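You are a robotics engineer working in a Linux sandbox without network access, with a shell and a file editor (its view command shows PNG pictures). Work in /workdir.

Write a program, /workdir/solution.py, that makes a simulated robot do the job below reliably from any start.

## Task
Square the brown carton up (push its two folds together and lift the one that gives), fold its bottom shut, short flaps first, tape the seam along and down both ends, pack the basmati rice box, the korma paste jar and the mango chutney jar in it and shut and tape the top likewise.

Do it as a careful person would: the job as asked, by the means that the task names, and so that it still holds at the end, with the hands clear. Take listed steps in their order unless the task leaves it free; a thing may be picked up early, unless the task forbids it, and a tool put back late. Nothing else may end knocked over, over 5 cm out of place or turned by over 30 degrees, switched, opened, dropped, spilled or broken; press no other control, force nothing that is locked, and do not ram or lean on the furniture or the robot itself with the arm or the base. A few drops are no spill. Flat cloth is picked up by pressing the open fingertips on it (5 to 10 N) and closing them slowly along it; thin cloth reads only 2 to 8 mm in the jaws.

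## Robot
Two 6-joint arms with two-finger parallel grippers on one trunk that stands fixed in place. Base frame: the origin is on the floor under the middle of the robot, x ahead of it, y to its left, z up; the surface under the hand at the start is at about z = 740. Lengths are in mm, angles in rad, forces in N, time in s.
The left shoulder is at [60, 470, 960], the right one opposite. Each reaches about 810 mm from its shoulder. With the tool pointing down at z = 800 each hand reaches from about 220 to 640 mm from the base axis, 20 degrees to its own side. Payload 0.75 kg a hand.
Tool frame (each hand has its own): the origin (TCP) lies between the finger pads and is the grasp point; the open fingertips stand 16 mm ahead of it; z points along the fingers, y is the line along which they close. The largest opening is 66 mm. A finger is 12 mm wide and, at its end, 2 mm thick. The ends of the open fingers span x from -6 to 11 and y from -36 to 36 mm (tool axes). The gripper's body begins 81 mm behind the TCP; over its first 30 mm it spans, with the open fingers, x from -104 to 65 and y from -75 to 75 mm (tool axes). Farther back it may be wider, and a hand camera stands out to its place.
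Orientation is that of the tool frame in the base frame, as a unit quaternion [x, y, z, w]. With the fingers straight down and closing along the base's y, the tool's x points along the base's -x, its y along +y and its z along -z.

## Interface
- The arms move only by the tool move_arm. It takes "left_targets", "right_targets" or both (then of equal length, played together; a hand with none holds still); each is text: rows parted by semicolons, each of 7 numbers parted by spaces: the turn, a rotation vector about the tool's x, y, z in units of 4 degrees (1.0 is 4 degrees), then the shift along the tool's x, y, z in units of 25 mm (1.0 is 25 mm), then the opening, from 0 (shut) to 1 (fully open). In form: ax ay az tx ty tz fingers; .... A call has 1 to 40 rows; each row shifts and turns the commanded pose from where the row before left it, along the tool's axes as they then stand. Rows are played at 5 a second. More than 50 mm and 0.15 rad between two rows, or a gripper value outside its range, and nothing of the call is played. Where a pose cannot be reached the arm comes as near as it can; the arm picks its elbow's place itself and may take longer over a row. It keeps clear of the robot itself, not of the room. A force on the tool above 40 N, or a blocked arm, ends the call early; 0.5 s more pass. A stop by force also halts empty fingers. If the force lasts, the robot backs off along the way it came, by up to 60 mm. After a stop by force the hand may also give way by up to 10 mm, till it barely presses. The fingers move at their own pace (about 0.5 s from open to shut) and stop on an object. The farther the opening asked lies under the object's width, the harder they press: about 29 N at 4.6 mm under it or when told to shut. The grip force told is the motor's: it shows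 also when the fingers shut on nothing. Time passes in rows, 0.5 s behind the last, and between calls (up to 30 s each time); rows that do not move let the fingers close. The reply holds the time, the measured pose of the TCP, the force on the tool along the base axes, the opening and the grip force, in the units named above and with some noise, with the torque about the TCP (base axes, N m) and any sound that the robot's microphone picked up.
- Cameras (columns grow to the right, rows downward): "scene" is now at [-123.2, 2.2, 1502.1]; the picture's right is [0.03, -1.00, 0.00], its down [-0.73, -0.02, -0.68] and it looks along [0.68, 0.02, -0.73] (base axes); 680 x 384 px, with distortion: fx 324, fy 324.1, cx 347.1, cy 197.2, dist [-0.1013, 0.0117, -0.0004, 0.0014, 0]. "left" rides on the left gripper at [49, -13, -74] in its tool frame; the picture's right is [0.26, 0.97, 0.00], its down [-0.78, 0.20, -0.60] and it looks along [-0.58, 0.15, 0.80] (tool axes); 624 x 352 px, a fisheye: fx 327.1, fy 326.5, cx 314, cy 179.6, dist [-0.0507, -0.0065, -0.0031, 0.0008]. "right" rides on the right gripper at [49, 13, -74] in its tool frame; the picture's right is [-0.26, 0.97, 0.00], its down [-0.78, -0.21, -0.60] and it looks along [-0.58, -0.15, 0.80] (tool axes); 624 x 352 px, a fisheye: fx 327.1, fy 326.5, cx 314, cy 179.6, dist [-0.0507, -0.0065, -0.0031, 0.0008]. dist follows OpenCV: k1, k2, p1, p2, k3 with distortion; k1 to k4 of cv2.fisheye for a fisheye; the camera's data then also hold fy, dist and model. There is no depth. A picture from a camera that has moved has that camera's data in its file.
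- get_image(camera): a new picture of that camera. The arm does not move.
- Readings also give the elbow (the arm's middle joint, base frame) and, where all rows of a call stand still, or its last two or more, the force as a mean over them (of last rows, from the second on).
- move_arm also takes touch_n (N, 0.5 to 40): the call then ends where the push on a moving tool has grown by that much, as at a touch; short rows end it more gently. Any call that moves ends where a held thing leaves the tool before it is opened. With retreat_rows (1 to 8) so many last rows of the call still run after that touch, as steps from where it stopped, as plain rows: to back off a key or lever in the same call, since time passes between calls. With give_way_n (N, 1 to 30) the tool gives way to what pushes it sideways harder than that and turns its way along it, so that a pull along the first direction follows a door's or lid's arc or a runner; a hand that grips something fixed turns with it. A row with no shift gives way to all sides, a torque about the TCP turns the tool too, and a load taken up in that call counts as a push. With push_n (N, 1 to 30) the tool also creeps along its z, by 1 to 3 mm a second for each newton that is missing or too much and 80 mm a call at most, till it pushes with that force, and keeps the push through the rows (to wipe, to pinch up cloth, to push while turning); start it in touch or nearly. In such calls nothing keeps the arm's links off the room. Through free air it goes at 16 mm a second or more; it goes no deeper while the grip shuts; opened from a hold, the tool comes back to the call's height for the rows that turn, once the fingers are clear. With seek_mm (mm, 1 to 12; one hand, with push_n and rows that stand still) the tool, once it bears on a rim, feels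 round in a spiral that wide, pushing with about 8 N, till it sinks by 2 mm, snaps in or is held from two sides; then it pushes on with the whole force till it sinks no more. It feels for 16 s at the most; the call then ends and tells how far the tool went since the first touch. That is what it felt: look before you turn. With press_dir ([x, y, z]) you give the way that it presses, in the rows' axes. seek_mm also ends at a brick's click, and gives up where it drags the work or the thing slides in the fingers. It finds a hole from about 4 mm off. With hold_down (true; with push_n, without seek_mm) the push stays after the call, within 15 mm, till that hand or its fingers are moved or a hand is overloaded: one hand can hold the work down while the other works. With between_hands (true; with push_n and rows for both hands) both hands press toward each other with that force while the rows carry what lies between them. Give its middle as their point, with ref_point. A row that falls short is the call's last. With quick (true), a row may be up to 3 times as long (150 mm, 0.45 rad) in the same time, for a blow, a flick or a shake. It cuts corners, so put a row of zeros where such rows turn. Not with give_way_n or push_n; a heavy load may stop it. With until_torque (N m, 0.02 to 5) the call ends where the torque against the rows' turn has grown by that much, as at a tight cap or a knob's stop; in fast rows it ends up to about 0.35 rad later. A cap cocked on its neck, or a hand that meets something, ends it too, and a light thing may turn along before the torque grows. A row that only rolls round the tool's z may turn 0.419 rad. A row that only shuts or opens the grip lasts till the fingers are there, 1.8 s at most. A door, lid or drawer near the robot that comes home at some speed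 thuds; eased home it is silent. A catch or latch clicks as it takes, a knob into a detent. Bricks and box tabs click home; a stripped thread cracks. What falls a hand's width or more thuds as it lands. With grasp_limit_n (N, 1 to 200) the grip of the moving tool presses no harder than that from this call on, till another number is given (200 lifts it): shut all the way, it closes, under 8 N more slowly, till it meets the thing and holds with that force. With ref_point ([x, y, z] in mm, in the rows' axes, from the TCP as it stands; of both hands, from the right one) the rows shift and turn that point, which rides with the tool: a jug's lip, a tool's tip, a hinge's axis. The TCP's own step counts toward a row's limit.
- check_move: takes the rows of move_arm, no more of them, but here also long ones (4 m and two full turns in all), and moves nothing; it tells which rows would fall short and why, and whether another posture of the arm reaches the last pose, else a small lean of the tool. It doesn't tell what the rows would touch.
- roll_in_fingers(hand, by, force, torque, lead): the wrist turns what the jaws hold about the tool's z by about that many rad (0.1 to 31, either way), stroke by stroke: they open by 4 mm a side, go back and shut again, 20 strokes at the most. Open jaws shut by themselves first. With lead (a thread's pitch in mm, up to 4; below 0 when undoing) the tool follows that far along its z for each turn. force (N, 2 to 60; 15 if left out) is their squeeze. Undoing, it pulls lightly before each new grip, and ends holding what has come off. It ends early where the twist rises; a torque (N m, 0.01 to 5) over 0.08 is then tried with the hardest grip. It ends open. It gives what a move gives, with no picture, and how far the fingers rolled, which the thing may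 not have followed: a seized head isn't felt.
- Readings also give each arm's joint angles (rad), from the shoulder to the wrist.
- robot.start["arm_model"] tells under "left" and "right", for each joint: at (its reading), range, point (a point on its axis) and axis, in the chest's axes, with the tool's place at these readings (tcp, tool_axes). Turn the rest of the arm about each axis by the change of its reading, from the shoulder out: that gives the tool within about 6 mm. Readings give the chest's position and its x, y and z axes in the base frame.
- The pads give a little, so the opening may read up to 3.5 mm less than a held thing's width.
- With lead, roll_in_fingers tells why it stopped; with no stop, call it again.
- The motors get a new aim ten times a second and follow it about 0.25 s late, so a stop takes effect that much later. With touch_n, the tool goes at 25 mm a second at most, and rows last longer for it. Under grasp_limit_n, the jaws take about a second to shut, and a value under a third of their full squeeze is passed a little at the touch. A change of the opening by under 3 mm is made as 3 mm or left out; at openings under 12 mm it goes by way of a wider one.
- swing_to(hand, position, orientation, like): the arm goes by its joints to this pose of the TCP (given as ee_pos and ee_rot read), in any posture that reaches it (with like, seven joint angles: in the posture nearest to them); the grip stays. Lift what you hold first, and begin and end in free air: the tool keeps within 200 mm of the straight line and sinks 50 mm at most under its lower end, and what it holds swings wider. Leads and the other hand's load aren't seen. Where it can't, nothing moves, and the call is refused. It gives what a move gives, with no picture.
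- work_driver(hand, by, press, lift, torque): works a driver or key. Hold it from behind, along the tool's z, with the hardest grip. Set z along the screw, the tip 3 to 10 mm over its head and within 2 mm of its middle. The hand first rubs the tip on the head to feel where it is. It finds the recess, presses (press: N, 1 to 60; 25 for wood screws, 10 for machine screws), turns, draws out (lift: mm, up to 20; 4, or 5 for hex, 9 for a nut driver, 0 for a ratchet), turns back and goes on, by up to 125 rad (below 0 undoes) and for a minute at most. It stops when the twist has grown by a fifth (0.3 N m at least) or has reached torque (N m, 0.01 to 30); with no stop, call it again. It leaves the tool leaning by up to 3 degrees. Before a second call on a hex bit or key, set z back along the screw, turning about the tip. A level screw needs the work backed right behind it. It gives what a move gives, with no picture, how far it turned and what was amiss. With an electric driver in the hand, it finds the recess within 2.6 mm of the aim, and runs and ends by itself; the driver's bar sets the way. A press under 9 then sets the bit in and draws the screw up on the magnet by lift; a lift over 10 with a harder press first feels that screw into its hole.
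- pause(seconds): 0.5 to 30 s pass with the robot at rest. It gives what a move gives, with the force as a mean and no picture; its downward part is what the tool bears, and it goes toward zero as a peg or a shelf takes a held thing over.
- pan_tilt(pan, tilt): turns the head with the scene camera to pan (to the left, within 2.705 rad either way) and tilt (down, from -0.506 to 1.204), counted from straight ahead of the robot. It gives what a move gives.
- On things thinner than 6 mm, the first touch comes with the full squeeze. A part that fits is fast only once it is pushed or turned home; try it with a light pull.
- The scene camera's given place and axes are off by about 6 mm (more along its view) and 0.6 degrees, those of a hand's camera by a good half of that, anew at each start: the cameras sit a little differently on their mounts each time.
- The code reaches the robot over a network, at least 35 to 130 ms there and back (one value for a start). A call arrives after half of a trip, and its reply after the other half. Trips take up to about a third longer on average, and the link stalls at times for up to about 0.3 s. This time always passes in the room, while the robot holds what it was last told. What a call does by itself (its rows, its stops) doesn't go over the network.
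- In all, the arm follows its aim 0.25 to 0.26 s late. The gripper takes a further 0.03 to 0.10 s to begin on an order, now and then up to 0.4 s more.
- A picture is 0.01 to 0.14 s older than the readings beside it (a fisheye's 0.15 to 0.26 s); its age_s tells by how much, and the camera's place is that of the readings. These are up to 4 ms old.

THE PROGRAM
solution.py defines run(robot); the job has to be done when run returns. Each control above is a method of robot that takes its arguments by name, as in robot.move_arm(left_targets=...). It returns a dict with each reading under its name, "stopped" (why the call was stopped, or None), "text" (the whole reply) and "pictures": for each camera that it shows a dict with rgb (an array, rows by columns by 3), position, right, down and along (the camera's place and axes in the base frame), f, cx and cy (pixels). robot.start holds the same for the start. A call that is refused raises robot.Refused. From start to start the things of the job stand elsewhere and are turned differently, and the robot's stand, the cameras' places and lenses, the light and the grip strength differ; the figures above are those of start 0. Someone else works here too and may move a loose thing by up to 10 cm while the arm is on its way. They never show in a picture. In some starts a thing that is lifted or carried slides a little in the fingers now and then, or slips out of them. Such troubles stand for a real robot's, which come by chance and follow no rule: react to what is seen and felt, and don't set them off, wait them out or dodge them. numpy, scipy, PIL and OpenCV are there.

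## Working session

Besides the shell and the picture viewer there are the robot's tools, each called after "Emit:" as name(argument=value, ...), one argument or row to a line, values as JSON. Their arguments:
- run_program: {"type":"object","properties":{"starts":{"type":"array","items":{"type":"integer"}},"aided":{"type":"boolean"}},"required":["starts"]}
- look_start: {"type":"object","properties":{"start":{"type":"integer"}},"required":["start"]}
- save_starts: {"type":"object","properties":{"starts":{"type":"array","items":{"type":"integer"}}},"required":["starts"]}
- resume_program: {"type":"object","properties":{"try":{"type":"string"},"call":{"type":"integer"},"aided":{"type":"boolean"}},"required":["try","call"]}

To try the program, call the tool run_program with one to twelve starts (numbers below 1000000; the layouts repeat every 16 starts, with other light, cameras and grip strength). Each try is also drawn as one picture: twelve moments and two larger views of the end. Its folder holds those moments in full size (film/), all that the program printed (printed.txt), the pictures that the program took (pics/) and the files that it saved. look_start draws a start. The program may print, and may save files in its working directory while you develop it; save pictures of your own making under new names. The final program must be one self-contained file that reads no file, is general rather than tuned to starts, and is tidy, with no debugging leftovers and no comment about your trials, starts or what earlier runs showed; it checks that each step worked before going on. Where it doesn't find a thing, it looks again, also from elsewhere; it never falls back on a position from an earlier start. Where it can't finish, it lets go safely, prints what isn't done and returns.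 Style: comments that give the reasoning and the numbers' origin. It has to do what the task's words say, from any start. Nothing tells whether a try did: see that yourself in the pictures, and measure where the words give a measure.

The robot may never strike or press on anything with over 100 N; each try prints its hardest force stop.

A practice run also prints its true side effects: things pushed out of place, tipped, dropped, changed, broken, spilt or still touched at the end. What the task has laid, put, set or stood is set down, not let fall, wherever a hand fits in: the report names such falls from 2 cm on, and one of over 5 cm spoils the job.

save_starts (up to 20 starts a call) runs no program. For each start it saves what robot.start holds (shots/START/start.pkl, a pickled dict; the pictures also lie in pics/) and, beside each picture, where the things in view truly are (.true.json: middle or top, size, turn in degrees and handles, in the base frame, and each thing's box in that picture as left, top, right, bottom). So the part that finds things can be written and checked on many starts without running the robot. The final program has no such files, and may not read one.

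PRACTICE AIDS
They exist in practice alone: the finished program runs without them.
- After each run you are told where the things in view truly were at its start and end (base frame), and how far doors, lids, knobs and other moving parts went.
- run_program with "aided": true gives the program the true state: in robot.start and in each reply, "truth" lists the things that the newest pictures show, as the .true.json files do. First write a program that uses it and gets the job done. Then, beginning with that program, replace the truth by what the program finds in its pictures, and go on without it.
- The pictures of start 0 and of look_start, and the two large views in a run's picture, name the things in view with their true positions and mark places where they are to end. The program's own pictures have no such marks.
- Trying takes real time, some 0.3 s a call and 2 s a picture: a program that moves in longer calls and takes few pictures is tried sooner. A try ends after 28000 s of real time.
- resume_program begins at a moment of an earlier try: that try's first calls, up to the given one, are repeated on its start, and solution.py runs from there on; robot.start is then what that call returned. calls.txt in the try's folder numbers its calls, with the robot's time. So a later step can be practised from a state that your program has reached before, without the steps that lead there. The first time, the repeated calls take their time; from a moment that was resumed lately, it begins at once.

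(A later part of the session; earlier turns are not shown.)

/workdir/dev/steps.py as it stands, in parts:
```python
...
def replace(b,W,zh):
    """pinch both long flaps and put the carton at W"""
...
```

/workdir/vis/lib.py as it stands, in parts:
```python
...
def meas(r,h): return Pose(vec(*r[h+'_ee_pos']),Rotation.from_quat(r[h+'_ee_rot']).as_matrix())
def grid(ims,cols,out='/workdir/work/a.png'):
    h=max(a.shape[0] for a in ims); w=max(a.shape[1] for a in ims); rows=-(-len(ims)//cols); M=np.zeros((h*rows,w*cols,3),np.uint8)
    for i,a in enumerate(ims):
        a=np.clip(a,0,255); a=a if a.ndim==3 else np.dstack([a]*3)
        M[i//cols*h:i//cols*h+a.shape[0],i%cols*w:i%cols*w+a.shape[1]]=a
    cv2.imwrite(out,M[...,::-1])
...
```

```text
truly, at the start (base frame, mm): brown carton middle [416.0, -123.0, 742.0], turned -95.0 degrees; basmati rice box middle [576.0, 154.0, 773.0], turned -12.0 degrees; brown carton inside top [372.0, -120.0, 818.0], turned -95.0 degrees; korma paste jar middle [304.0, 58.0, 773.0], turned 22.0 degrees; mango chutney jar middle [403.0, 205.0, 773.0], turned -109.0 degrees; lid middle [304.0, 58.0, 802.0], turned 22.0 degrees; lid middle [403.0, 205.0, 802.0], turned -109.0 degrees; brown carton left bottom flap middle [335.0, -81.0, 748.0], turned to 0.0 degrees (shut 90.0, open 0.0); brown carton front bottom flap middle [328.0, -116.0, 742.0], turned to 0.0 degrees (shut 90.0, open 0.0); brown carton left wall middle [419.0, -89.0, 748.0], turned to 2.0 degrees (shut 90.0, open 0.0); brown carton back bottom flap middle [314.0, -265.0, 751.0], turned to 0.0 degrees (shut 90.0, open 0.0); brown carton left top flap middle [504.0, -96.0, 748.0], turned to 0.0 degrees (shut 90.0, open 0.0); brown carton back wall middle [403.0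, -273.0, 751.0], turned to 178.0 degrees (shut 90.0, open 0.0); brown carton front top flap middle [504.0, -131.0, 742.0], turned to 0.0 degrees (shut 90.0, open 0.0); gold star middle [395.0, 345.0, 777.0], turned -90.0 degrees; brown carton back top flap middle [491.0, -281.0, 751.0], turned to 0.0 degrees (shut 90.0, open 0.0)
truly, at the end (base frame, mm): brown carton middle [397.0, 12.0, 792.0], turned -32.0 degrees; wooden bead middle [330.0, 468.0, 752.0], turned 90.0 degrees; wooden bead middle [330.0, 406.0, 752.0], turned 90.0 degrees; wooden bead middle [330.0, 530.0, 752.0], turned 90.0 degrees; wooden bead middle [392.0, 437.0, 752.0], turned 90.0 degrees; wooden bead middle [392.0, 499.0, 752.0], turned 90.0 degrees; red tape gun middle [417.0, -515.0, 769.0], turned 11.0 degrees; gold star middle [395.0, 345.0, 777.0], turned -90.0 degrees; white candle middle [482.0, 463.0, 773.0], turned 90.0 degrees; red candle middle [482.0, 508.0, 773.0], turned 90.0 degrees; white candle middle [482.0, 418.0, 773.0], turned 90.0 degrees; red candle middle [482.0, 373.0, 773.0], turned 90.0 degrees; red candle middle [527.0, 463.0, 773.0], turned 90.0 degrees; red candle middle [527.0, 508.0, 773.0], turned 90.0 degrees; white candle middle [527.0, 418.0, 773.0], turned 90.0 degrees; candle holder middle [505.0, 440.0, 748.0], turned -90.0 degrees
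truly, parts that move: brown carton left bottom flap turns from 90 (shut) to 0 (open) degrees: 0 at the start, 0 to 148.2 on the way, 89.8 at the end; brown carton front bottom flap turns from 90 (shut) to 0 (open) degrees: 0 at the start, 0 to 90.3 on the way, 90 at the end; brown carton left wall turns from 90 (shut) to 0 (open) degrees: 2 at the start, 2 to 135 on the way, 88.8 at the end; brown carton back bottom flap turns from 90 (shut) to 0 (open) degrees: 0 at the start, -2.6 to 90.3 on the way, 90 at the end; brown carton left top flap turns from 90 (shut) to 0 (open) degrees: 0 at the start, -72.8 to 111.8 on the way, 90 at the end; brown carton back wall turns from 90 (shut) to 0 (open) degrees: 178 at the start, 45 to 178 on the way, 91.2 at the end; brown carton front top flap turns from 90 (shut) to 0 (open) degrees: 0 at the start, -74 to 90.3 on the way, 90.3 at the end; brown carton back top flap turns from 90 (shut) to 0 (open) degrees: 0 at the start, -77.6 to 90.4 on the way, 90.2 at the end

start 85: the program ran to its end; ended at 1511 s after 740 calls; force stops 0; side effects: none; picture: runs/152_start85/film.png
truly, at the start (base frame, mm): brown carton middle [477.0, -84.0, 742.0], turned -108.0 degrees; basmati rice box middle [664.0, 201.0, 773.0], turned -175.0 degrees; brown carton inside top [435.0, -70.0, 818.0], turned -108.0 degrees; korma paste jar middle [383.0, 107.0, 773.0], turned -79.0 degrees; mango chutney jar middle [548.0, 132.0, 773.0], turned 138.0 degrees; lid middle [383.0, 107.0, 802.0], turned -79.0 degrees; gold star middle [495.0, 345.0, 777.0], turned -90.0 degrees; lid middle [548.0, 132.0, 802.0], turned 138.0 degrees; brown carton front bottom flap middle [393.0, -57.0, 742.0], turned to 0.0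 degrees (shut 90.0, open 0.0); brown carton back bottom flap middle [347.0, -200.0, 751.0], turned to 0.0 degrees (shut 90.0, open 0.0); brown carton left bottom flap middle [407.0, -25.0, 748.0], turned to 0.0 degrees (shut 90.0, open 0.0); wooden bead middle [430.0, 406.0, 752.0], turned 90.0 degrees; brown carton back wall middle [432.0, -227.0, 751.0], turned to 178.0 degrees (shut 90.0, open 0.0); brown carton left wall middle [488.0, -50.0, 748.0], turned to 2.0 degrees (shut 90.0, open 0.0); red candle middle [582.0, 373.0, 773.0], turned 90.0 degrees; wooden bead middle [492.0, 437.0, 752.0], turned 90.0 degrees
truly, at the end (base frame, mm): brown carton middle [309.0, -130.0, 866.0], turned -36.0 degrees; basmati rice box middle [335.0, 324.0, 773.0], turned 90.0 degrees; brown carton inside top [354.0, -68.0, 911.0], turned -36.0 degrees; korma paste jar middle [372.0, 216.0, 773.0], turned -69.0 degrees; mango chutney jar middle [499.0, 216.0, 773.0], turned 138.0 degrees; wooden bead middle [430.0, 468.0, 752.0], turned 90.0 degrees; wooden bead middle [430.0, 406.0, 752.0], turned 90.0 degrees; wooden bead middle [430.0, 530.0, 752.0], turned 90.0 degrees; wooden bead middle [492.0, 437.0, 752.0], turned 90.0 degrees; wooden bead middle [492.0, 499.0, 752.0], turned 90.0 degrees; red tape gun middle [486.0, -544.0, 769.0], turned 45.0 degrees; lid middle [372.0, 216.0, 802.0], turned -69.0 degrees; gold star middle [495.0, 345.0, 777.0], turned -90.0 degrees; white candle middle [582.0, 463.0, 773.0], turned 90.0 degrees; red candle middle [582.0, 508.0, 773.0], turned 90.0 degrees; white candle middle [582.0, 418.0, 773.0], turned 90.0 degrees
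truly, parts that move: brown carton front bottom flap turns from 90 (shut) to 0 (open) degrees: 0 at the start, -0.5 to 90.6 on the way, 90.3 at the end; brown carton back bottom flap turns from 90 (shut) to 0 (open) degrees: 0 at the start, -2.6 to 90.6 on the way, 90.4 at the end; brown carton left bottom flap turns from 90 (shut) to 0 (open) degrees: 0 at the start, 0 to 150.8 on the way, 91.4 at the end; brown carton back wall turns from 90 (shut) to 0 (open) degrees: 178 at the start, 45 to 178 on the way, 92.6 at the end; brown carton left wall turns from 90 (shut) to 0 (open) degrees: 2 at the start, 2 to 135 on the way, 87.4 at the end; brown carton left top flap turns from 90 (shut) to 0 (open) degrees: 0 at the start, -0.9 to 0 on the way, -0.7 at the end; brown carton front top flap turns from 90 (shut) to 0 (open) degrees: 0 at the start, -7.3 to 5 on the way, 1.3 at the end; brown carton back top flap turns from 90 (shut) to 0 (open) degrees: 0 at the start, -3.9 to 9 on the way, -1.3 at the end
tape: stopped in row 16 (right hand): the held thing left the tool; the commanded pose is now the measured one
Stopped: too many tries at tape. Not done: tape the bottom, pack the rice box, pack the korma jar, pack the mango jar, tape the top, put the tape gun back.

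start 86: the program ran to its end; ended at 1111 s after 503 calls; force stops 2, the hardest at 47 N; side effects: none; picture: runs/152_start86/film.png
truly, at the start (base frame, mm): brown carton middle [445.0, -205.0, 742.0], turned -90.0 degrees; basmati rice box middle [490.0, -28.0, 773.0], turned -100.0 degrees; brown carton inside top [400.0, -205.0, 818.0], turned -90.0 degrees; korma paste jar middle [604.0, 99.0, 773.0], turned 142.0 degrees; mango chutney jar middle [493.0, 167.0, 773.0], turned 62.0 degrees; lid middle [493.0, 167.0, 802.0], turned 62.0 degrees; gold star middle [445.0, 245.0, 777.0], turned -90.0 degrees; wooden bead middle [380.0, 306.0, 752.0], turned 90.0 degrees; brown carton left bottom flap middle [360.0, -170.0, 748.0], turned to 0.0 degrees (shut 90.0, open 0.0); brown carton front bottom flap middle [356.0, -205.0, 742.0], turned to 0.0 degrees (shut 90.0, open 0.0); lid middle [604.0, 99.0, 802.0], turned 142.0 degrees; brown carton left wall middle [445.0, -170.0, 748.0], turned to 2.0 degrees (shut 90.0, open 0.0); red candle middle [532.0, 273.0, 773.0], turned 90.0 degrees; wooden bead middle [442.0, 337.0, 752.0], turned 90.0 degrees; wooden bead middle [380.0, 368.0, 752.0], turned 90.0 degrees; white candle middle [532.0, 318.0, 773.0], turned 90.0 degrees
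truly, at the end (base frame, mm): brown carton middle [389.0, 17.0, 792.0], turned -32.0 degrees; wooden bead middle [380.0, 430.0, 752.0], turned 90.0 degrees; wooden bead middle [380.0, 368.0, 752.0], turned 90.0 degrees; wooden bead middle [442.0, 399.0, 752.0], turned 90.0 degrees; wooden bead middle [380.0, 306.0, 752.0], turned 90.0 degrees; wooden bead middle [442.0, 337.0, 752.0], turned 90.0 degrees; red candle middle [532.0, 408.0, 773.0], turned 90.0 degrees; red tape gun middle [456.0, -625.0, 769.0], turned 12.0 degrees; red tree stand middle [485.0, 610.0, 855.0], turned -90.0 degrees; white candle middle [532.0, 363.0, 773.0], turned 90.0 degrees; gold star middle [445.0, 245.0, 777.0], turned -90.0 degrees; white candle middle [532.0, 318.0, 773.0], turned 90.0 degrees; red candle middle [577.0, 408.0, 773.0], turned 90.0 degrees; red candle middle [577.0, 363.0, 773.0], turned 90.0 degrees; red candle middle [532.0, 273.0, 773.0], turned 90.0 degrees; candle holder middle [555.0, 340.0, 748.0], turned -90.0 degrees
truly, parts that move: brown carton left bottom flap turns from 90 (shut) to 0 (open) degrees: 0 at the start, -0.5 to 149.9 on the way, 89.7 at the end; brown carton front bottom flap turns from 90 (shut) to 0 (open) degrees: 0 at the start, -1.3 to 90.3 on the way, 90 at the end; brown carton left wall turns from 90 (shut) to 0 (open) degrees: 2 at the start, 2 to 135 on the way, 87.5 at the end; brown carton back bottom flap turns from 90 (shut) to 0 (open) degrees: 0 at the start, -2.6 to 90.3 on the way, 90 at the end; brown carton back wall turns from 90 (shut) to 0 (open) degrees: 178 at the start, 45 to 178 on the way, 92.5 at the end; brown carton left top flap turns from 90 (shut) to 0 (open) degrees: 0 at the start, -70.9 to 110.2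 on the way, 90 at the end; brown carton front top flap turns from 90 (shut) to 0 (open) degrees: 0 at the start, -76.5 to 90.3 on the way, 90.3 at the end; brown carton back top flap turns from 90 (shut) to 0 (open) degrees: 0 at the start, -77.1 to 90.3 on the way, 90.2 at the end
fold_top: stopped in row 12 (right hand): the force on the tool passed its limit at 47 N (the readings are from after the stop); the commanded pose is now the measured one
fold_top: stopped in row 13 (right hand): the force on the tool passed its limit at 42 N (the readings are from after the stop); the commanded pose is now the measured one

start 87: the program ran to its end; ended at 1050 s after 480 calls; force stops 0; side effects: none; picture: runs/152_start87/film.png
truly, at the start (base frame, mm): brown carton middle [395.0, -205.0, 742.0], turned -90.0 degrees; basmati rice box middle [560.0, 41.0, 773.0], turned 42.0 degrees; brown carton inside top [350.0, -205.0, 818.0], turned -90.0 degrees; korma paste jar middle [353.0, 42.0, 773.0], turned 1.0 degrees; mango chutney jar middle [447.0, 156.0, 773.0], turned -149.0 degrees; lid middle [353.0, 42.0, 802.0], turned 1.0 degrees; lid middle [447.0, 156.0, 802.0], turned -149.0 degrees; gold star middle [395.0, 245.0, 777.0], turned -90.0 degrees; wooden bead middle [330.0, 306.0, 752.0], turned 90.0 degrees; red candle middle [482.0, 273.0, 773.0], turned 90.0 degrees; brown carton left bottom flap middle [310.0, -170.0, 748.0], turned to 0.0 degrees (shut 90.0, open 0.0); brown carton left wall middle [395.0, -170.0, 748.0], turned to 2.0 degrees (shut 90.0, open 0.0); brown carton front bottom flap middle [306.0, -205.0, 742.0], turned to 0.0 degrees (shut 90.0, open 0.0); wooden bead middle [392.0, 337.0, 752.0], turned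 90.0 degrees; brown carton back wall middle [395.0, -355.0, 751.0], turned to 178.0 degrees (shut 90.0, open 0.0); brown carton back bottom flap middle [306.0, -355.0, 751.0], turned to 0.0 degrees (shut 90.0, open 0.0)
truly, at the end (base frame, mm): brown carton middle [390.0, 16.0, 792.0], turned -31.0 degrees; wooden bead middle [330.0, 430.0, 752.0], turned 90.0 degrees; wooden bead middle [330.0, 368.0, 752.0], turned 90.0 degrees; wooden bead middle [392.0, 399.0, 752.0], turned 90.0 degrees; wooden bead middle [392.0, 337.0, 752.0], turned 90.0 degrees; red candle middle [482.0, 408.0, 773.0], turned 90.0 degrees; wooden bead middle [330.0, 306.0, 752.0], turned 90.0 degrees; red tape gun middle [408.0, -616.0, 769.0], turned 10.0 degrees; red tree stand middle [435.0, 610.0, 855.0], turned -90.0 degrees; white candle middle [482.0, 363.0, 773.0], turned 90.0 degrees; red candle middle [527.0, 408.0, 773.0], turned 90.0 degrees; white candle middle [482.0, 318.0, 773.0], turned 90.0 degrees; gold star middle [395.0, 245.0, 777.0], turned -90.0 degrees; red candle middle [527.0, 363.0, 773.0], turned 90.0 degrees; red candle middle [482.0, 273.0, 773.0], turned 90.0 degrees; candle holder middle [505.0, 340.0, 748.0], turned -90.0 degrees
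truly, parts that move: brown carton left bottom flap turns from 90 (shut) to 0 (open) degrees: 0 at the start, 0 to 152.1 on the way, 89.9 at the end; brown carton left wall turns from 90 (shut) to 0 (open) degrees: 2 at the start, 2 to 135 on the way, 89.3 at the end; brown carton front bottom flap turns from 90 (shut) to 0 (open) degrees: 0 at the start, 0 to 90.6 on the way, 90 at the end; brown carton back wall turns from 90 (shut) to 0 (open) degrees: 178 at the start, 45 to 178 on the way, 90.7 at the end; brown carton back bottom flap turns from 90 (shut) to 0 (open) degrees: 0 at the start, -2.6 to 90.6 on the way, 90 at the end; brown carton left top flap turns from 90 (shut) to 0 (open) degrees: 0 at the start, -71.9 to 108.9 on the way, 90 at the end; brown carton front top flap turns from 90 (shut) to 0 (open) degrees: 0 at the start, -82.4 to 90.4 on the way, 90.3 at the end; brown carton back top flap turns from 90 (shut) to 0 (open) degrees: 0 at the start, -71.7 to 90.7 on the way, 90.2 at the end

start 88: the program ran to its end; ended at 1129 s after 517 calls; force stops 0; side effects: none; picture: runs/152_start88/film.png
truly, at the start (base frame, mm): basmati rice box middle [599.0, 126.0, 773.0], turned 9.0 degrees; brown carton inside top [396.0, -111.0, 818.0], turned -117.0 degrees; korma paste jar middle [477.0, 81.0, 773.0], turned 10.0 degrees; mango chutney jar middle [314.0, 87.0, 773.0], turned -32.0 degrees; brown carton front bottom flap middle [357.0, -90.0, 742.0], turned to 0.0 degrees (shut 90.0, open 0.0); brown carton left bottom flap middle [376.0, -61.0, 748.0], turned to 0.0 degrees (shut 90.0, open 0.0); brown carton back bottom flap middle [288.0, -224.0, 751.0], turned to 0.0 degrees (shut 90.0, open 0.0); brown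 carton left wall middle [452.0, -100.0, 748.0], turned to 2.0 degrees (shut 90.0, open 0.0); lid middle [314.0, 87.0, 802.0], turned -32.0 degrees; brown carton back wall middle [367.0, -264.0, 751.0], turned to 178.0 degrees (shut 90.0, open 0.0); brown carton left top flap middle [527.0, -139.0, 748.0], turned to 0.0 degrees (shut 90.0, open 0.0); brown carton front top flap middle [515.0, -172.0, 742.0], turned to 0.0 degrees (shut 90.0, open 0.0); lid middle [477.0, 81.0, 802.0], turned 10.0 degrees; brown carton back top flap middle [446.0, -305.0, 751.0], turned to 0.0 degrees (shut 90.0, open 0.0); gold star middle [445.0, 295.0, 777.0], turned -90.0 degrees; wooden bead middle [380.0, 356.0, 752.0], turned 90.0 degrees
truly, at the end (base frame, mm): brown carton middle [397.0, 10.0, 792.0], turned -32.0 degrees; wooden bead middle [380.0, 480.0, 752.0], turned 90.0 degrees; wooden bead middle [380.0, 418.0, 752.0], turned 90.0 degrees; wooden bead middle [380.0, 356.0, 752.0], turned 90.0 degrees; wooden bead middle [442.0, 449.0, 752.0], turned 90.0 degrees; red tape gun middle [442.0, -498.0, 769.0], turned 15.0 degrees; wooden bead middle [442.0, 387.0, 752.0], turned 90.0 degrees; gold star middle [445.0, 295.0, 777.0], turned -90.0 degrees; red candle middle [532.0, 458.0, 773.0], turned 90.0 degrees; white candle middle [532.0, 413.0, 773.0], turned 90.0 degrees; white candle middle [532.0, 368.0, 773.0], turned 90.0 degrees; red candle middle [532.0, 323.0, 773.0], turned 90.0 degrees; red candle middle [577.0, 458.0, 773.0], turned 90.0 degrees; red tree stand middle [485.0, 660.0, 855.0], turned -90.0 degrees; red candle middle [577.0, 413.0, 773.0], turned 90.0 degrees; candle holder middle [555.0, 390.0, 748.0], turned -90.0 degrees
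truly, parts that move: brown carton front bottom flap turns from 90 (shut) to 0 (open) degrees: 0 at the start, 0 to 90.5 on the way, 90 at the end; brown carton left bottom flap turns from 90 (shut) to 0 (open) degrees: 0 at the start, 0 to 153.3 on the way, 89.7 at the end; brown carton back bottom flap turns from 90 (shut) to 0 (open) degrees: 0 at the start, -2.8 to 90.6 on the way, 90 at the end; brown carton left wall turns from 90 (shut) to 0 (open) degrees: 2 at the start, 2 to 135 on the way, 89.1 at the end; brown carton back wall turns from 90 (shut) to 0 (open) degrees: 178 at the start, 45 to 178 on the way, 90.9 at the end; brown carton left top flap turns from 90 (shut) to 0 (open) degrees: 0 at the start, -70.1 to 108.3 on the way, 90 at the end; brown carton front top flap turns from 90 (shut) to 0 (open) degrees: 0 at the start, -71.6 to 90.4 on the way, 90.3 at the end; brown carton back top flap turns from 90 (shut) to 0 (open) degrees: 0 at the start, -76.2 to 90.7 on the way, 90.2 at the end

start 89: the program ran to its end; ended at 1087 s after 508 calls; force stops 0; side effects: none; picture: runs/152_start89/film.png
truly, at the start (base frame, mm): brown carton middle [466.0, -96.0, 742.0], turned -109.0 degrees; basmati rice box middle [588.0, 188.0, 773.0], turned -128.0 degrees; brown carton inside top [424.0, -82.0, 818.0], turned -109.0 degrees; korma paste jar middle [471.0, 200.0, 773.0], turned 116.0 degrees; mango chutney jar middle [387.0, 139.0, 773.0], turned -82.0 degrees; lid middle [387.0, 139.0, 802.0], turned -82.0 degrees; lid middle [471.0, 200.0, 802.0], turned 116.0 degrees; brown carton front bottom flap middle [382.0, -67.0, 742.0], turned to 0.0 degrees (shut 90.0, open 0.0); brown carton left bottom flap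 middle [398.0, -35.0, 748.0], turned to 0.0 degrees (shut 90.0, open 0.0); brown carton back bottom flap middle [333.0, -209.0, 751.0], turned to 0.0 degrees (shut 90.0, open 0.0); brown carton left wall middle [478.0, -63.0, 748.0], turned to 2.0 degrees (shut 90.0, open 0.0); gold star middle [445.0, 395.0, 777.0], turned -90.0 degrees; brown carton back wall middle [417.0, -238.0, 751.0], turned to 178.0 degrees (shut 90.0, open 0.0); brown carton left top flap middle [558.0, -91.0, 748.0], turned to 0.0 degrees (shut 90.0, open 0.0); brown carton front top flap middle [550.0, -126.0, 742.0], turned to 0.0 degrees (shut 90.0, open 0.0); wooden bead middle [380.0, 456.0, 752.0], turned 90.0 degrees
truly, at the end (base frame, mm): brown carton middle [384.0, 23.0, 792.0], turned -31.0 degrees; wooden bead middle [380.0, 456.0, 752.0], turned 90.0 degrees; wooden bead middle [380.0, 518.0, 752.0], turned 90.0 degrees; gold star middle [445.0, 395.0, 777.0], turned -90.0 degrees; wooden bead middle [380.0, 580.0, 752.0], turned 90.0 degrees; red tape gun middle [454.0, -448.0, 769.0], turned 16.0 degrees; wooden bead middle [442.0, 487.0, 752.0], turned 90.0 degrees; wooden bead middle [442.0, 549.0, 752.0], turned 90.0 degrees; white candle middle [532.0, 468.0, 773.0], turned 90.0 degrees; white candle middle [532.0, 513.0, 773.0], turned 90.0 degrees; red candle middle [532.0, 423.0, 773.0], turned 90.0 degrees; red candle middle [532.0, 558.0, 773.0], turned 90.0 degrees; white candle middle [577.0, 468.0, 773.0], turned 90.0 degrees; red candle middle [577.0, 513.0, 773.0], turned 90.0 degrees; white candle middle [577.0, 423.0, 773.0], turned 90.0 degrees; candle holder middle [555.0, 490.0, 748.0], turned -90.0 degrees
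truly, parts that move: brown carton front bottom flap turns from 90 (shut) to 0 (open) degrees: 0 at the start, -0.3 to 90.6 on the way, 90 at the end; brown carton left bottom flap turns from 90 (shut) to 0 (open) degrees: 0 at the start, 0 to 150.7 on the way, 89.7 at the end; brown carton back bottom flap turns from 90 (shut) to 0 (open) degrees: 0 at the start, -2.6 to 90.6 on the way, 90 at the end; brown carton left wall turns from 90 (shut) to 0 (open) degrees: 2 at the start, 2 to 135 on the way, 88.8 at the end; brown carton back wall turns from 90 (shut) to 0 (open) degrees: 178 at the start, 45 to 178 on the way, 91.2 at the end; brown carton left top flap turns from 90 (shut) to 0 (open) degrees: 0 at the start, -70.6 to 110.6 on the way, 90 at the end; brown carton front top flap turns from 90 (shut) to 0 (open) degrees: 0 at the start, -78.8 to 90.4 on the way, 90.3 at the end; brown carton back top flap turns from 90 (shut) to 0 (open) degrees: 0 at the start, -75.3 to 90.5 on the way, 90.2 at the end

start 90: the program ran to its end; ended at 959 s after 438 calls; force stops 0; side effects: none; picture: runs/152_start90/film.png
truly, at the start (base frame, mm): brown carton middle [445.0, -55.0, 742.0], turned -90.0 degrees; basmati rice box middle [572.0, 280.0, 773.0], turned 40.0 degrees; brown carton inside top [400.0, -55.0, 818.0], turned -90.0 degrees; korma paste jar middle [610.0, 165.0, 773.0], turned 123.0 degrees; mango chutney jar middle [447.0, 241.0, 773.0], turned -113.0 degrees; lid middle [447.0, 241.0, 802.0], turned -113.0 degrees; gold star middle [445.0, 395.0, 777.0], turned -90.0 degrees; red candle middle [532.0, 423.0, 773.0], turned 90.0 degrees; white candle middle [577.0, 423.0, 773.0], turned 90.0 degrees; wooden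 bead middle [380.0, 456.0, 752.0], turned 90.0 degrees; lid middle [610.0, 165.0, 802.0], turned 123.0 degrees; white candle middle [532.0, 468.0, 773.0], turned 90.0 degrees; brown carton left bottom flap middle [360.0, -20.0, 748.0], turned to 0.0 degrees (shut 90.0, open 0.0); wooden bead middle [442.0, 487.0, 752.0], turned 90.0 degrees; brown carton front bottom flap middle [356.0, -55.0, 742.0], turned to 0.0 degrees (shut 90.0, open 0.0); white candle middle [577.0, 468.0, 773.0], turned 90.0 degrees
truly, at the end (base frame, mm): brown carton middle [394.0, 16.0, 792.0], turned -31.0 degrees; wooden bead middle [380.0, 456.0, 752.0], turned 90.0 degrees; wooden bead middle [380.0, 518.0, 752.0], turned 90.0 degrees; gold star middle [445.0, 395.0, 777.0], turned -90.0 degrees; wooden bead middle [380.0, 580.0, 752.0], turned 90.0 degrees; wooden bead middle [442.0, 487.0, 752.0], turned 90.0 degrees; red tape gun middle [459.0, -470.0, 769.0], turned 10.0 degrees; wooden bead middle [442.0, 549.0, 752.0], turned 90.0 degrees; white candle middle [532.0, 468.0, 773.0], turned 90.0 degrees; white candle middle [532.0, 513.0, 773.0], turned 90.0 degrees; red candle middle [532.0, 423.0, 773.0], turned 90.0 degrees; red candle middle [532.0, 558.0, 773.0], turned 90.0 degrees; white candle middle [577.0, 468.0, 773.0], turned 90.0 degrees; red candle middle [577.0, 513.0, 773.0], turned 90.0 degrees; white candle middle [577.0, 423.0, 773.0], turned 90.0 degrees; candle holder middle [555.0, 490.0, 748.0], turned -90.0 degrees
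truly, parts that move: brown carton left bottom flap turns from 90 (shut) to 0 (open) degrees: 0 at the start, 0 to 152.6 on the way, 89.7 at the end; brown carton front bottom flap turns from 90 (shut) to 0 (open) degrees: 0 at the start, 0 to 90.6 on the way, 90 at the end; brown carton back bottom flap turns from 90 (shut) to 0 (open) degrees: 0 at the start, -2.8 to 90.6 on the way, 90 at the end; brown carton left wall turns from 90 (shut) to 0 (open) degrees: 2 at the start, 2 to 135 on the way, 88.9 at the end; brown carton left top flap turns from 90 (shut) to 0 (open) degrees: 0 at the start, -72.5 to 109.5 on the way, 90 at the end; brown carton front top flap turns from 90 (shut) to 0 (open) degrees: 0 at the start, -68.2 to 90.4 on the way, 90.3 at the end; brown carton back wall turns from 90 (shut) to 0 (open) degrees: 178 at the start, 45 to 178 on the way, 91.1 at the end; brown carton back top flap turns from 90 (shut) to 0 (open) degrees: 0 at the start, -78.7 to 90.6 on the way, 90.2 at the end

start 91: the program ran to its end; ended at 1040 s after 472 calls; force stops 0; side effects: none; picture: runs/152_start91/film.png
truly, at the start (base frame, mm): brown carton middle [362.0, -162.0, 742.0], turned -69.0 degrees; basmati rice box middle [507.0, 96.0, 773.0], turned 36.0 degrees; brown carton inside top [320.0, -178.0, 818.0], turned -69.0 degrees; korma paste jar middle [386.0, 29.0, 773.0], turned -58.0 degrees; mango chutney jar middle [531.0, 242.0, 773.0], turned -148.0 degrees; lid middle [386.0, 29.0, 802.0], turned -58.0 degrees; brown carton left bottom flap middle [270.0, -159.0, 748.0], turned to 0.0 degrees (shut 90.0, open 0.0); lid middle [531.0, 242.0, 802.0], turned -148.0 degrees; brown carton left wall middle [349.0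, -129.0, 748.0], turned to 2.0 degrees (shut 90.0, open 0.0); brown carton front bottom flap middle [279.0, -194.0, 742.0], turned to 0.0 degrees (shut 90.0, open 0.0); gold star middle [445.0, 295.0, 777.0], turned -90.0 degrees; brown carton left top flap middle [429.0, -99.0, 748.0], turned to 0.0 degrees (shut 90.0, open 0.0); brown carton front top flap middle [445.0, -130.0, 742.0], turned to 0.0 degrees (shut 90.0, open 0.0); wooden bead middle [380.0, 356.0, 752.0], turned 90.0 degrees; brown carton back bottom flap middle [332.0, -334.0, 751.0], turned to 0.0 degrees (shut 90.0, open 0.0); brown carton back wall middle [415.0, -302.0, 751.0], turned to 178.0 degrees (shut 90.0, open 0.0)
truly, at the end (base frame, mm): brown carton middle [396.0, 16.0, 792.0], turned -32.0 degrees; wooden bead middle [380.0, 480.0, 752.0], turned 90.0 degrees; wooden bead middle [380.0, 418.0, 752.0], turned 90.0 degrees; wooden bead middle [380.0, 356.0, 752.0], turned 90.0 degrees; wooden bead middle [442.0, 449.0, 752.0], turned 90.0 degrees; wooden bead middle [442.0, 387.0, 752.0], turned 90.0 degrees; red tape gun middle [491.0, -541.0, 769.0], turned 1.0 degrees; gold star middle [445.0, 295.0, 777.0], turned -90.0 degrees; red candle middle [532.0, 458.0, 773.0], turned 90.0 degrees; white candle middle [532.0, 413.0, 773.0], turned 90.0 degrees; white candle middle [532.0, 368.0, 773.0], turned 90.0 degrees; red tree stand middle [485.0, 660.0, 855.0], turned -90.0 degrees; red candle middle [532.0, 323.0, 773.0], turned 90.0 degrees; red candle middle [577.0, 458.0, 773.0], turned 90.0 degrees; red candle middle [577.0, 413.0, 773.0], turned 90.0 degrees; candle holder middle [555.0, 390.0, 748.0], turned -90.0 degrees
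truly, parts that move: brown carton left bottom flap turns from 90 (shut) to 0 (open) degrees: 0 at the start, 0 to 149 on the way, 89.7 at the end; brown carton left wall turns from 90 (shut) to 0 (open) degrees: 2 at the start, 2 to 135 on the way, 88.5 at the end; brown carton front bottom flap turns from 90 (shut) to 0 (open) degrees: 0 at the start, 0 to 90.5 on the way, 90 at the end; brown carton left top flap turns from 90 (shut) to 0 (open) degrees: 0 at the start, -70.5 to 109.6 on the way, 90 at the end; brown carton front top flap turns from 90 (shut) to 0 (open) degrees: 0 at the start, -74.4 to 90.3 on the way, 90.3 at the end; brown carton back bottom flap turns from 90 (shut) to 0 (open) degrees: 0 at the start, -2.5 to 90.5 on the way, 90 at the end; brown carton back wall turns from 90 (shut) to 0 (open) degrees: 178 at the start, 45 to 178 on the way, 91.5 at the end; brown carton back top flap turns from 90 (shut) to 0 (open) degrees: 0 at the start, -79.1 to 90.4 on the way, 90.2 at the end

start 92: the program ran to its end; ended at 1095 s after 495 calls; force stops 0; side effects: none; picture: runs/152_start92/film.png
truly, at the start (base frame, mm): brown carton middle [445.0, -205.0, 742.0], turned -90.0 degrees; basmati rice box middle [308.0, 101.0, 773.0], turned 82.0 degrees; brown carton inside top [400.0, -205.0, 818.0], turned -90.0 degrees; korma paste jar middle [505.0, 160.0, 773.0], turned 32.0 degrees; mango chutney jar middle [455.0, 0.0, 773.0], turned -84.0 degrees; lid middle [455.0, 0.0, 802.0], turned -84.0 degrees; brown carton left bottom flap middle [360.0, -170.0, 748.0], turned to 0.0 degrees (shut 90.0, open 0.0); brown carton front bottom flap middle [356.0, -205.0, 742.0], turned to 0.0 degrees (shut 90.0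, open 0.0); brown carton left wall middle [445.0, -170.0, 748.0], turned to 2.0 degrees (shut 90.0, open 0.0); lid middle [505.0, 160.0, 802.0], turned 32.0 degrees; brown carton back bottom flap middle [356.0, -355.0, 751.0], turned to 0.0 degrees (shut 90.0, open 0.0); brown carton left top flap middle [530.0, -170.0, 748.0], turned to 0.0 degrees (shut 90.0, open 0.0); brown carton back wall middle [445.0, -355.0, 751.0], turned to 178.0 degrees (shut 90.0, open 0.0); brown carton front top flap middle [534.0, -205.0, 742.0], turned to 0.0 degrees (shut 90.0, open 0.0); gold star middle [445.0, 245.0, 777.0], turned -90.0 degrees; brown carton back top flap middle [534.0, -355.0, 751.0], turned to 0.0 degrees (shut 90.0, open 0.0)
truly, at the end (base frame, mm): brown carton middle [391.0, 11.0, 792.0], turned -32.0 degrees; wooden bead middle [380.0, 430.0, 752.0], turned 90.0 degrees; wooden bead middle [380.0, 368.0, 752.0], turned 90.0 degrees; wooden bead middle [442.0, 399.0, 752.0], turned 90.0 degrees; wooden bead middle [380.0, 306.0, 752.0], turned 90.0 degrees; wooden bead middle [442.0, 337.0, 752.0], turned 90.0 degrees; red tape gun middle [450.0, -614.0, 769.0], turned 10.0 degrees; red candle middle [532.0, 408.0, 773.0], turned 90.0 degrees; red tree stand middle [485.0, 610.0, 855.0], turned -90.0 degrees; white candle middle [532.0, 363.0, 773.0], turned 90.0 degrees; gold star middle [445.0, 245.0, 777.0], turned -90.0 degrees; white candle middle [532.0, 318.0, 773.0], turned 90.0 degrees; red candle middle [577.0, 408.0, 773.0], turned 90.0 degrees; red candle middle [577.0, 363.0, 773.0], turned 90.0 degrees; red candle middle [532.0, 273.0, 773.0], turned 90.0 degrees; candle holder middle [555.0, 340.0, 748.0], turned -90.0 degrees
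truly, parts that move: brown carton left bottom flap turns from 90 (shut) to 0 (open) degrees: 0 at the start, -0.3 to 151.7 on the way, 89.9 at the end; brown carton front bottom flap turns from 90 (shut) to 0 (open) degrees: 0 at the start, -0.3 to 90.6 on the way, 90 at the end; brown carton left wall turns from 90 (shut) to 0 (open) degrees: 2 at the start, 2 to 135 on the way, 87.4 at the end; brown carton back bottom flap turns from 90 (shut) to 0 (open) degrees: 0 at the start, -2.9 to 90.6 on the way, 90 at the end; brown carton left top flap turns from 90 (shut) to 0 (open) degrees: 0 at the start, -73.9 to 109.6 on the way, 90 at the end; brown carton back wall turns from 90 (shut) to 0 (open) degrees: 178 at the start, 45 to 178 on the way, 92.6 at the end; brown carton front top flap turns from 90 (shut) to 0 (open) degrees: 0 at the start, -76.1 to 90.3 on the way, 90.3 at the end; brown carton back top flap turns from 90 (shut) to 0 (open) degrees: 0 at the start, -76 to 90.4 on the way, 90.2 at the end
make_room: stopped in row 7 (left hand): the held thing left the tool; the commanded pose is now the measured one
```

```bash
cd /workdir; for d in runs/152_*; do echo "## $d"; cut -c1-170 $d/printed.txt | head -12; done
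```

```text
## runs/152_start81
## runs/152_start82
look: the carton is nowhere to be seen
tip_over: the right hand cannot reach [626. -17. 866.]
tip_over: the right hand cannot reach [811. -27. 866.]
tip_over: the right hand cannot reach [916. -35. 866.]
tip_over: the right hand cannot reach [916. -35. 866.]
tip_over: the right hand cannot reach [916. -35. 866.]
tip_over: the right hand cannot reach [916. -35. 866.]
tip_over: the right hand cannot reach [916. -35. 866.]
Stopped: too many tries at tip over. Not done: pack the rice box, pack the korma jar, pack the mango jar, tape the top.
## runs/152_start83
## runs/152_start84
## runs/152_start85
tape: stopped in row 16 (right hand): the held thing left the tool; the commanded pose is now the measured one
Stopped: too many tries at tape. Not done: tape the bottom, pack the rice box, pack the korma jar, pack the mango jar, tape the top, put the tape gun back.
## runs/152_start86
fold_top: stopped in row 12 (right hand): the force on the tool passed its limit at 47 N (the readings are from after the stop); the commanded pose is now the measured on
fold_top: stopped in row 13 (right hand): the force on the tool passed its limit at 42 N (the readings are from after the stop); the commanded pose is now the measured on
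## runs/152_start87
## runs/152_start88
## runs/152_start89
## runs/152_start90
## runs/152_start91
## runs/152_start92
make_room: stopped in row 7 (left hand): the held thing left the tool; the commanded pose is now the measured one
```

View /workdir/runs/152_start82/film.png

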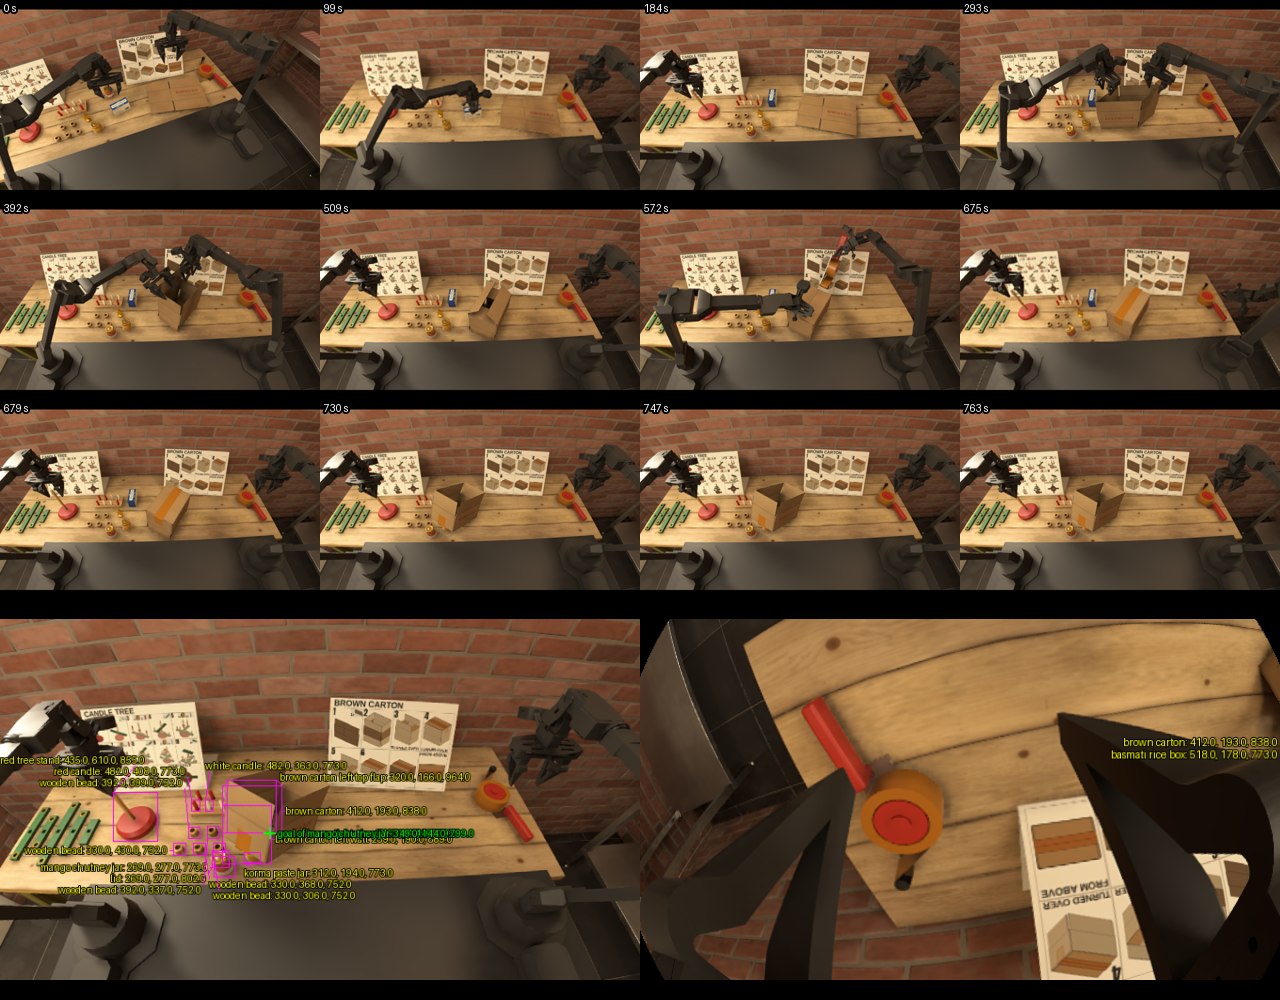

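View /workdir/runs/152_start85/film.png

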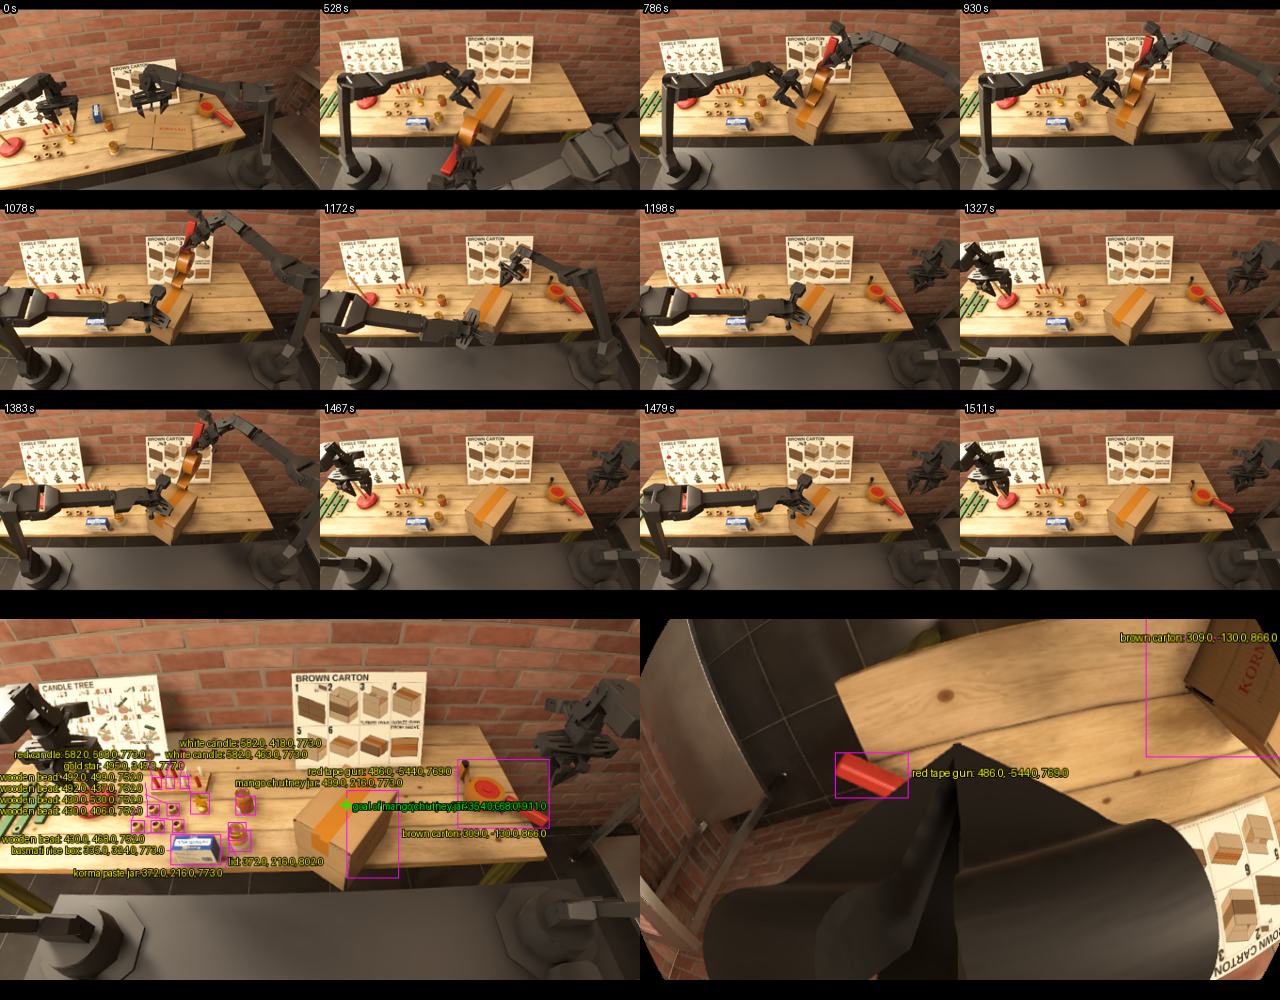

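```bash
cd /workdir && ls runs/152_start82 runs/152_start82/film | head -30; ls runs/152_start82/pics | grep png | tr '\n' ' ' | sed 's/.png//g; s/_scene/s/g; s/_left/l/g; s/_right/r/g'; sed -n 262,266p runs/152_start82/calls.txt | cut -c1-200; sed -n '/    def take_by_the_ends/,$p' src/e_job.py
```

```text
runs/152_start82:
calls.txt
film
film.png
pics
printed.txt
solution.py

runs/152_start82/film:
00_0s.png
01_99s.png
02_184s.png
03_293s.png
04_392s.png
05_509s.png
06_572s.png
07_675s.png
08_679s.png
09_730s.png
10_747s.png
11_763s.png
000l 000r 000s 004s 005s 009l 010r 014l 015r 019l 020r 024l 025r 029l 030r 034l 035r 039l 040r 044l 045r 049s 050s 051s 055l 075s 076s 077s 082l 102s 103s 104s 107s 117s 118s 119s 123s 135s 136s 137s 140s 153s 161s 164s 179s 182s 188s 190s 192s 194s 212s 215s 222s 224s 242s 245s 251s 252s 255s 262s 263s 266s 267l 271s 274r 281s 288s 295s 296s 328s 329s 330s 331s 333r 335s 338s 346s 348r 350r 352r 354r 359s 364s 369s 374s 379s 384s 389s 394s 262 590.2 s move_arm
263 592.7 s move_arm
264 595.5 s move_arm
265 597.0 s move_arm
266 601.6 s move_arm
    def take_by_the_ends(self, w, z):
        """Squeezes the end walls between two fingertips, 17 mm of overreach giving about 10 N.

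        Gives a function that moves the fingertips through stages of frame, w, z and gap from the walls.
        """
        arms, frame = self.arms, self.carton.frame

        def poses(frame, w, z, gap=-17):
            return both(lambda h, s: fingers_at(h, frame.at(s * (HALF_LONG + CARD + gap), w, z),
                                                frame.u if s > 0 else -unit(frame.u + 0.5 * frame.w),
                                                35, -90 if s > 0 else 180))

        hover = poses(frame, w, z, 22)
        arms.come(hover, HINGE[self.carton.stance] + 100)
        arms.settle({h: pose.p for h, pose in hover.items()}, weights=(1, 1, 1), within=7)
        self.confirm()
        offset = {h: arms.aim[h].p - hover[h].p for h in HANDS}

        def through(*stages, **options):
            ways = [poses(*stage) for stage in stages]
            arms.glide({h: [way[h].shifted(offset[h]) for way in ways] for h in HANDS}, **options)

        through((frame, w, z), step=5, rest=2)
        return through

    def slide_home(self, mm=14, degrees=4):
        """Slides the carton back to its place when the work has pushed it so far off."""
        for _ in range(3):
            frame = self.carton.frame
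            if frame.near(WORK, mm, degrees):
                return
            z = HINGE[self.carton.stance] - 22
            through = self.take_by_the_ends(0, z)
            self.expect(frame=WORK)
            through((WORK, 4, z), step=6, spin=2, rest=1)
            through((WORK, 4, z, 25), step=7)
            self.arms.leave(HANDS, HINGE[self.carton.stance] + 100)
            self.look()

    def tip_over(self):
        frame, w, z = self.carton.frame, -60, TABLE + 113
        through = self.take_by_the_ends(w, z)
        self.expect(stance=ON_SIDE, frame=Frame(WORK.at(0, 35, 0), WORK.psi))
        through(*[(frame, w + dw, z + dz) for dw, dz in ((2, 15), (7, 30), (20, 50), (45, 72), (75, 85))], step=5, rest=2)
        through((WORK, 10, TABLE + 105 - w), (WORK, 10, TABLE + 78 - w), step=7, spin=2, rest=1)
        through((WORK, 10, TABLE + 80 - w, 25), step=8)
        self.arms.leave(HANDS, TABLE + 230)

    def set_upright(self):
        arms, frame = self.arms, self.carton.frame

        def pose(frame, w, z, pitch):
            p, axes, _ = pinching(frame, frame.at(0, w, z), pitch, -22)
            return within_reach("right", Pose(p, axes @ turn(Z, 180)), axes[:, 1])

        before = pose(frame, -HALF_WALL - 105, 912, 40).gripping(1)
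        arms.swing({"right": pose(frame, -HALF_WALL - 110, 1000, 45).gripping(1)})
        arms.glide({"right": before}, step=20, rest=1)
        arms.settle({"right": before.p}, weights=(1, 1, 1))
        self.confirm()
        self.expect(stance=UPRIGHT, frame=WORK)
        arms.shift({"right": 48 * frame.w - 12 * Z}, step=10, rest=1)
        arms.grip({"right": 0})
        if arms.width("right") < 1.5:
            raise Setback("the top flap is not in the jaws")
        arms.glide({"right": [pose(frame, -HALF_WALL - 50, 950, 58), pose(frame, -HALF_WALL - 15, 1005, 80),
                              pose(WORK, -36, 1015, 88)]}, step=10, spin=4, rest=2)
        arms.glide({"right": [pose(WORK, w, z, pitch) for w, z, pitch in
                              ((-26, 980, 88), (23, 960, 86), (60, 930, 82), (77, 903, 77))]}, step=8, rest=1)
        arms.let_go({"right": 0.6})
        arms.leave(["right"], TABLE + 220)


def run(robot):
    job = Job(robot)
    try:
        job.work()
    except Exception as reason:     # whatever it is, the hands must not be left holding anything
        job.stand_back()
        print(f"Stopped: {reason}. Not done: {', '.join(job.to_do())}.")
```

```bash
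cd /workdir && cat > work/pp.py <<'EOF'
# pp.py run_start cols scale name[:x0,y0,x1,y1] ...
import sys,glob,cv2,numpy as np
d,cols,sc=sys.argv[1],int(sys.argv[2]),float(sys.argv[3]); ims=[]
for a in sys.argv[4:]:
    n,_,box=a.partition(':'); dd=d
    if '/' in n: dd,n=n.split('/')
    f=sorted(glob.glob(f'/workdir/runs/{dd.replace("s","_start")}/pics/{n}*.png'))[0]; im=cv2.imread(f)
    if box: x0,y0,x1,y1=map(int,box.split(',')); im=im[y0:y1,x0:x1]
    im=cv2.resize(im,None,fx=sc,fy=sc,interpolation=cv2.INTER_CUBIC if sc>1 else cv2.INTER_AREA); cv2.putText(im,dd+' '+n,(2,12),0,.45,(255,255,0),1); ims.append(im)
h=max(a.shape[0] for a in ims); w=max(a.shape[1] for a in ims); M=np.zeros((h*-(-len(ims)//cols),w*cols,3),np.uint8)
for i,a in enumerate(ims): M[i//cols*h:i//cols*h+a.shape[0],i%cols*w:i%cols*w+a.shape[1]]=a
cv2.imwrite('/workdir/work/a.png',M)
EOF
ls runs/152_start85/pics | grep png | tr '\n' ' ' | sed 's/.png//g; s/_scene/s/g; s/_left/l/g; s/_right/r/g' | cut -c200-620; sed -n 316,332p runs/152_start82/calls.txt | tr '\n' ';'; python3 work/pp.py 152s82 3 1.3 335:130,80,450,320 338:130,80,450,320 346:130,80,450,320
```

```text
 146s 157s 158s 159s 162s 174s 182s 185s 201s 204s 210s 228s 231s 237s 238s 241s 248s 249s 252s 253l 257s 260r 268s 276s 284s 285s 316s 317s 318s 319s 320s 323s 324l 328s 331r 338s 346s 354s 355s 385s 386s 387s 388s 389s 392s 393l 397s 400r 407s 415s 423s 424s 454s 455s 456s 457s 458s 461s 462l 467s 470r 478s 486s 494s 495s 526s 527s 528s 529s 532s 539s 540s 543s 544l 549s 552r 559s 567s 575s 576s 606s 607s 610s 617s 
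316 716.0 s swing_to;317 716.1 s get_image;318 717.9 s move_arm;319 718.0 s get_image;320 720.3 s move_arm;321 720.4 s get_image;322 722.4 s move_arm;323 722.5 s get_image;324 724.9 s move_arm;325 725.0 s get_image;326 726.2 s move_arm;327 727.1 s move_arm;328 727.9 s swing_to;329 730.0 s swing_to;330 730.1 s get_image;331 732.0 s move_arm;332 732.9 s move_arm;
```

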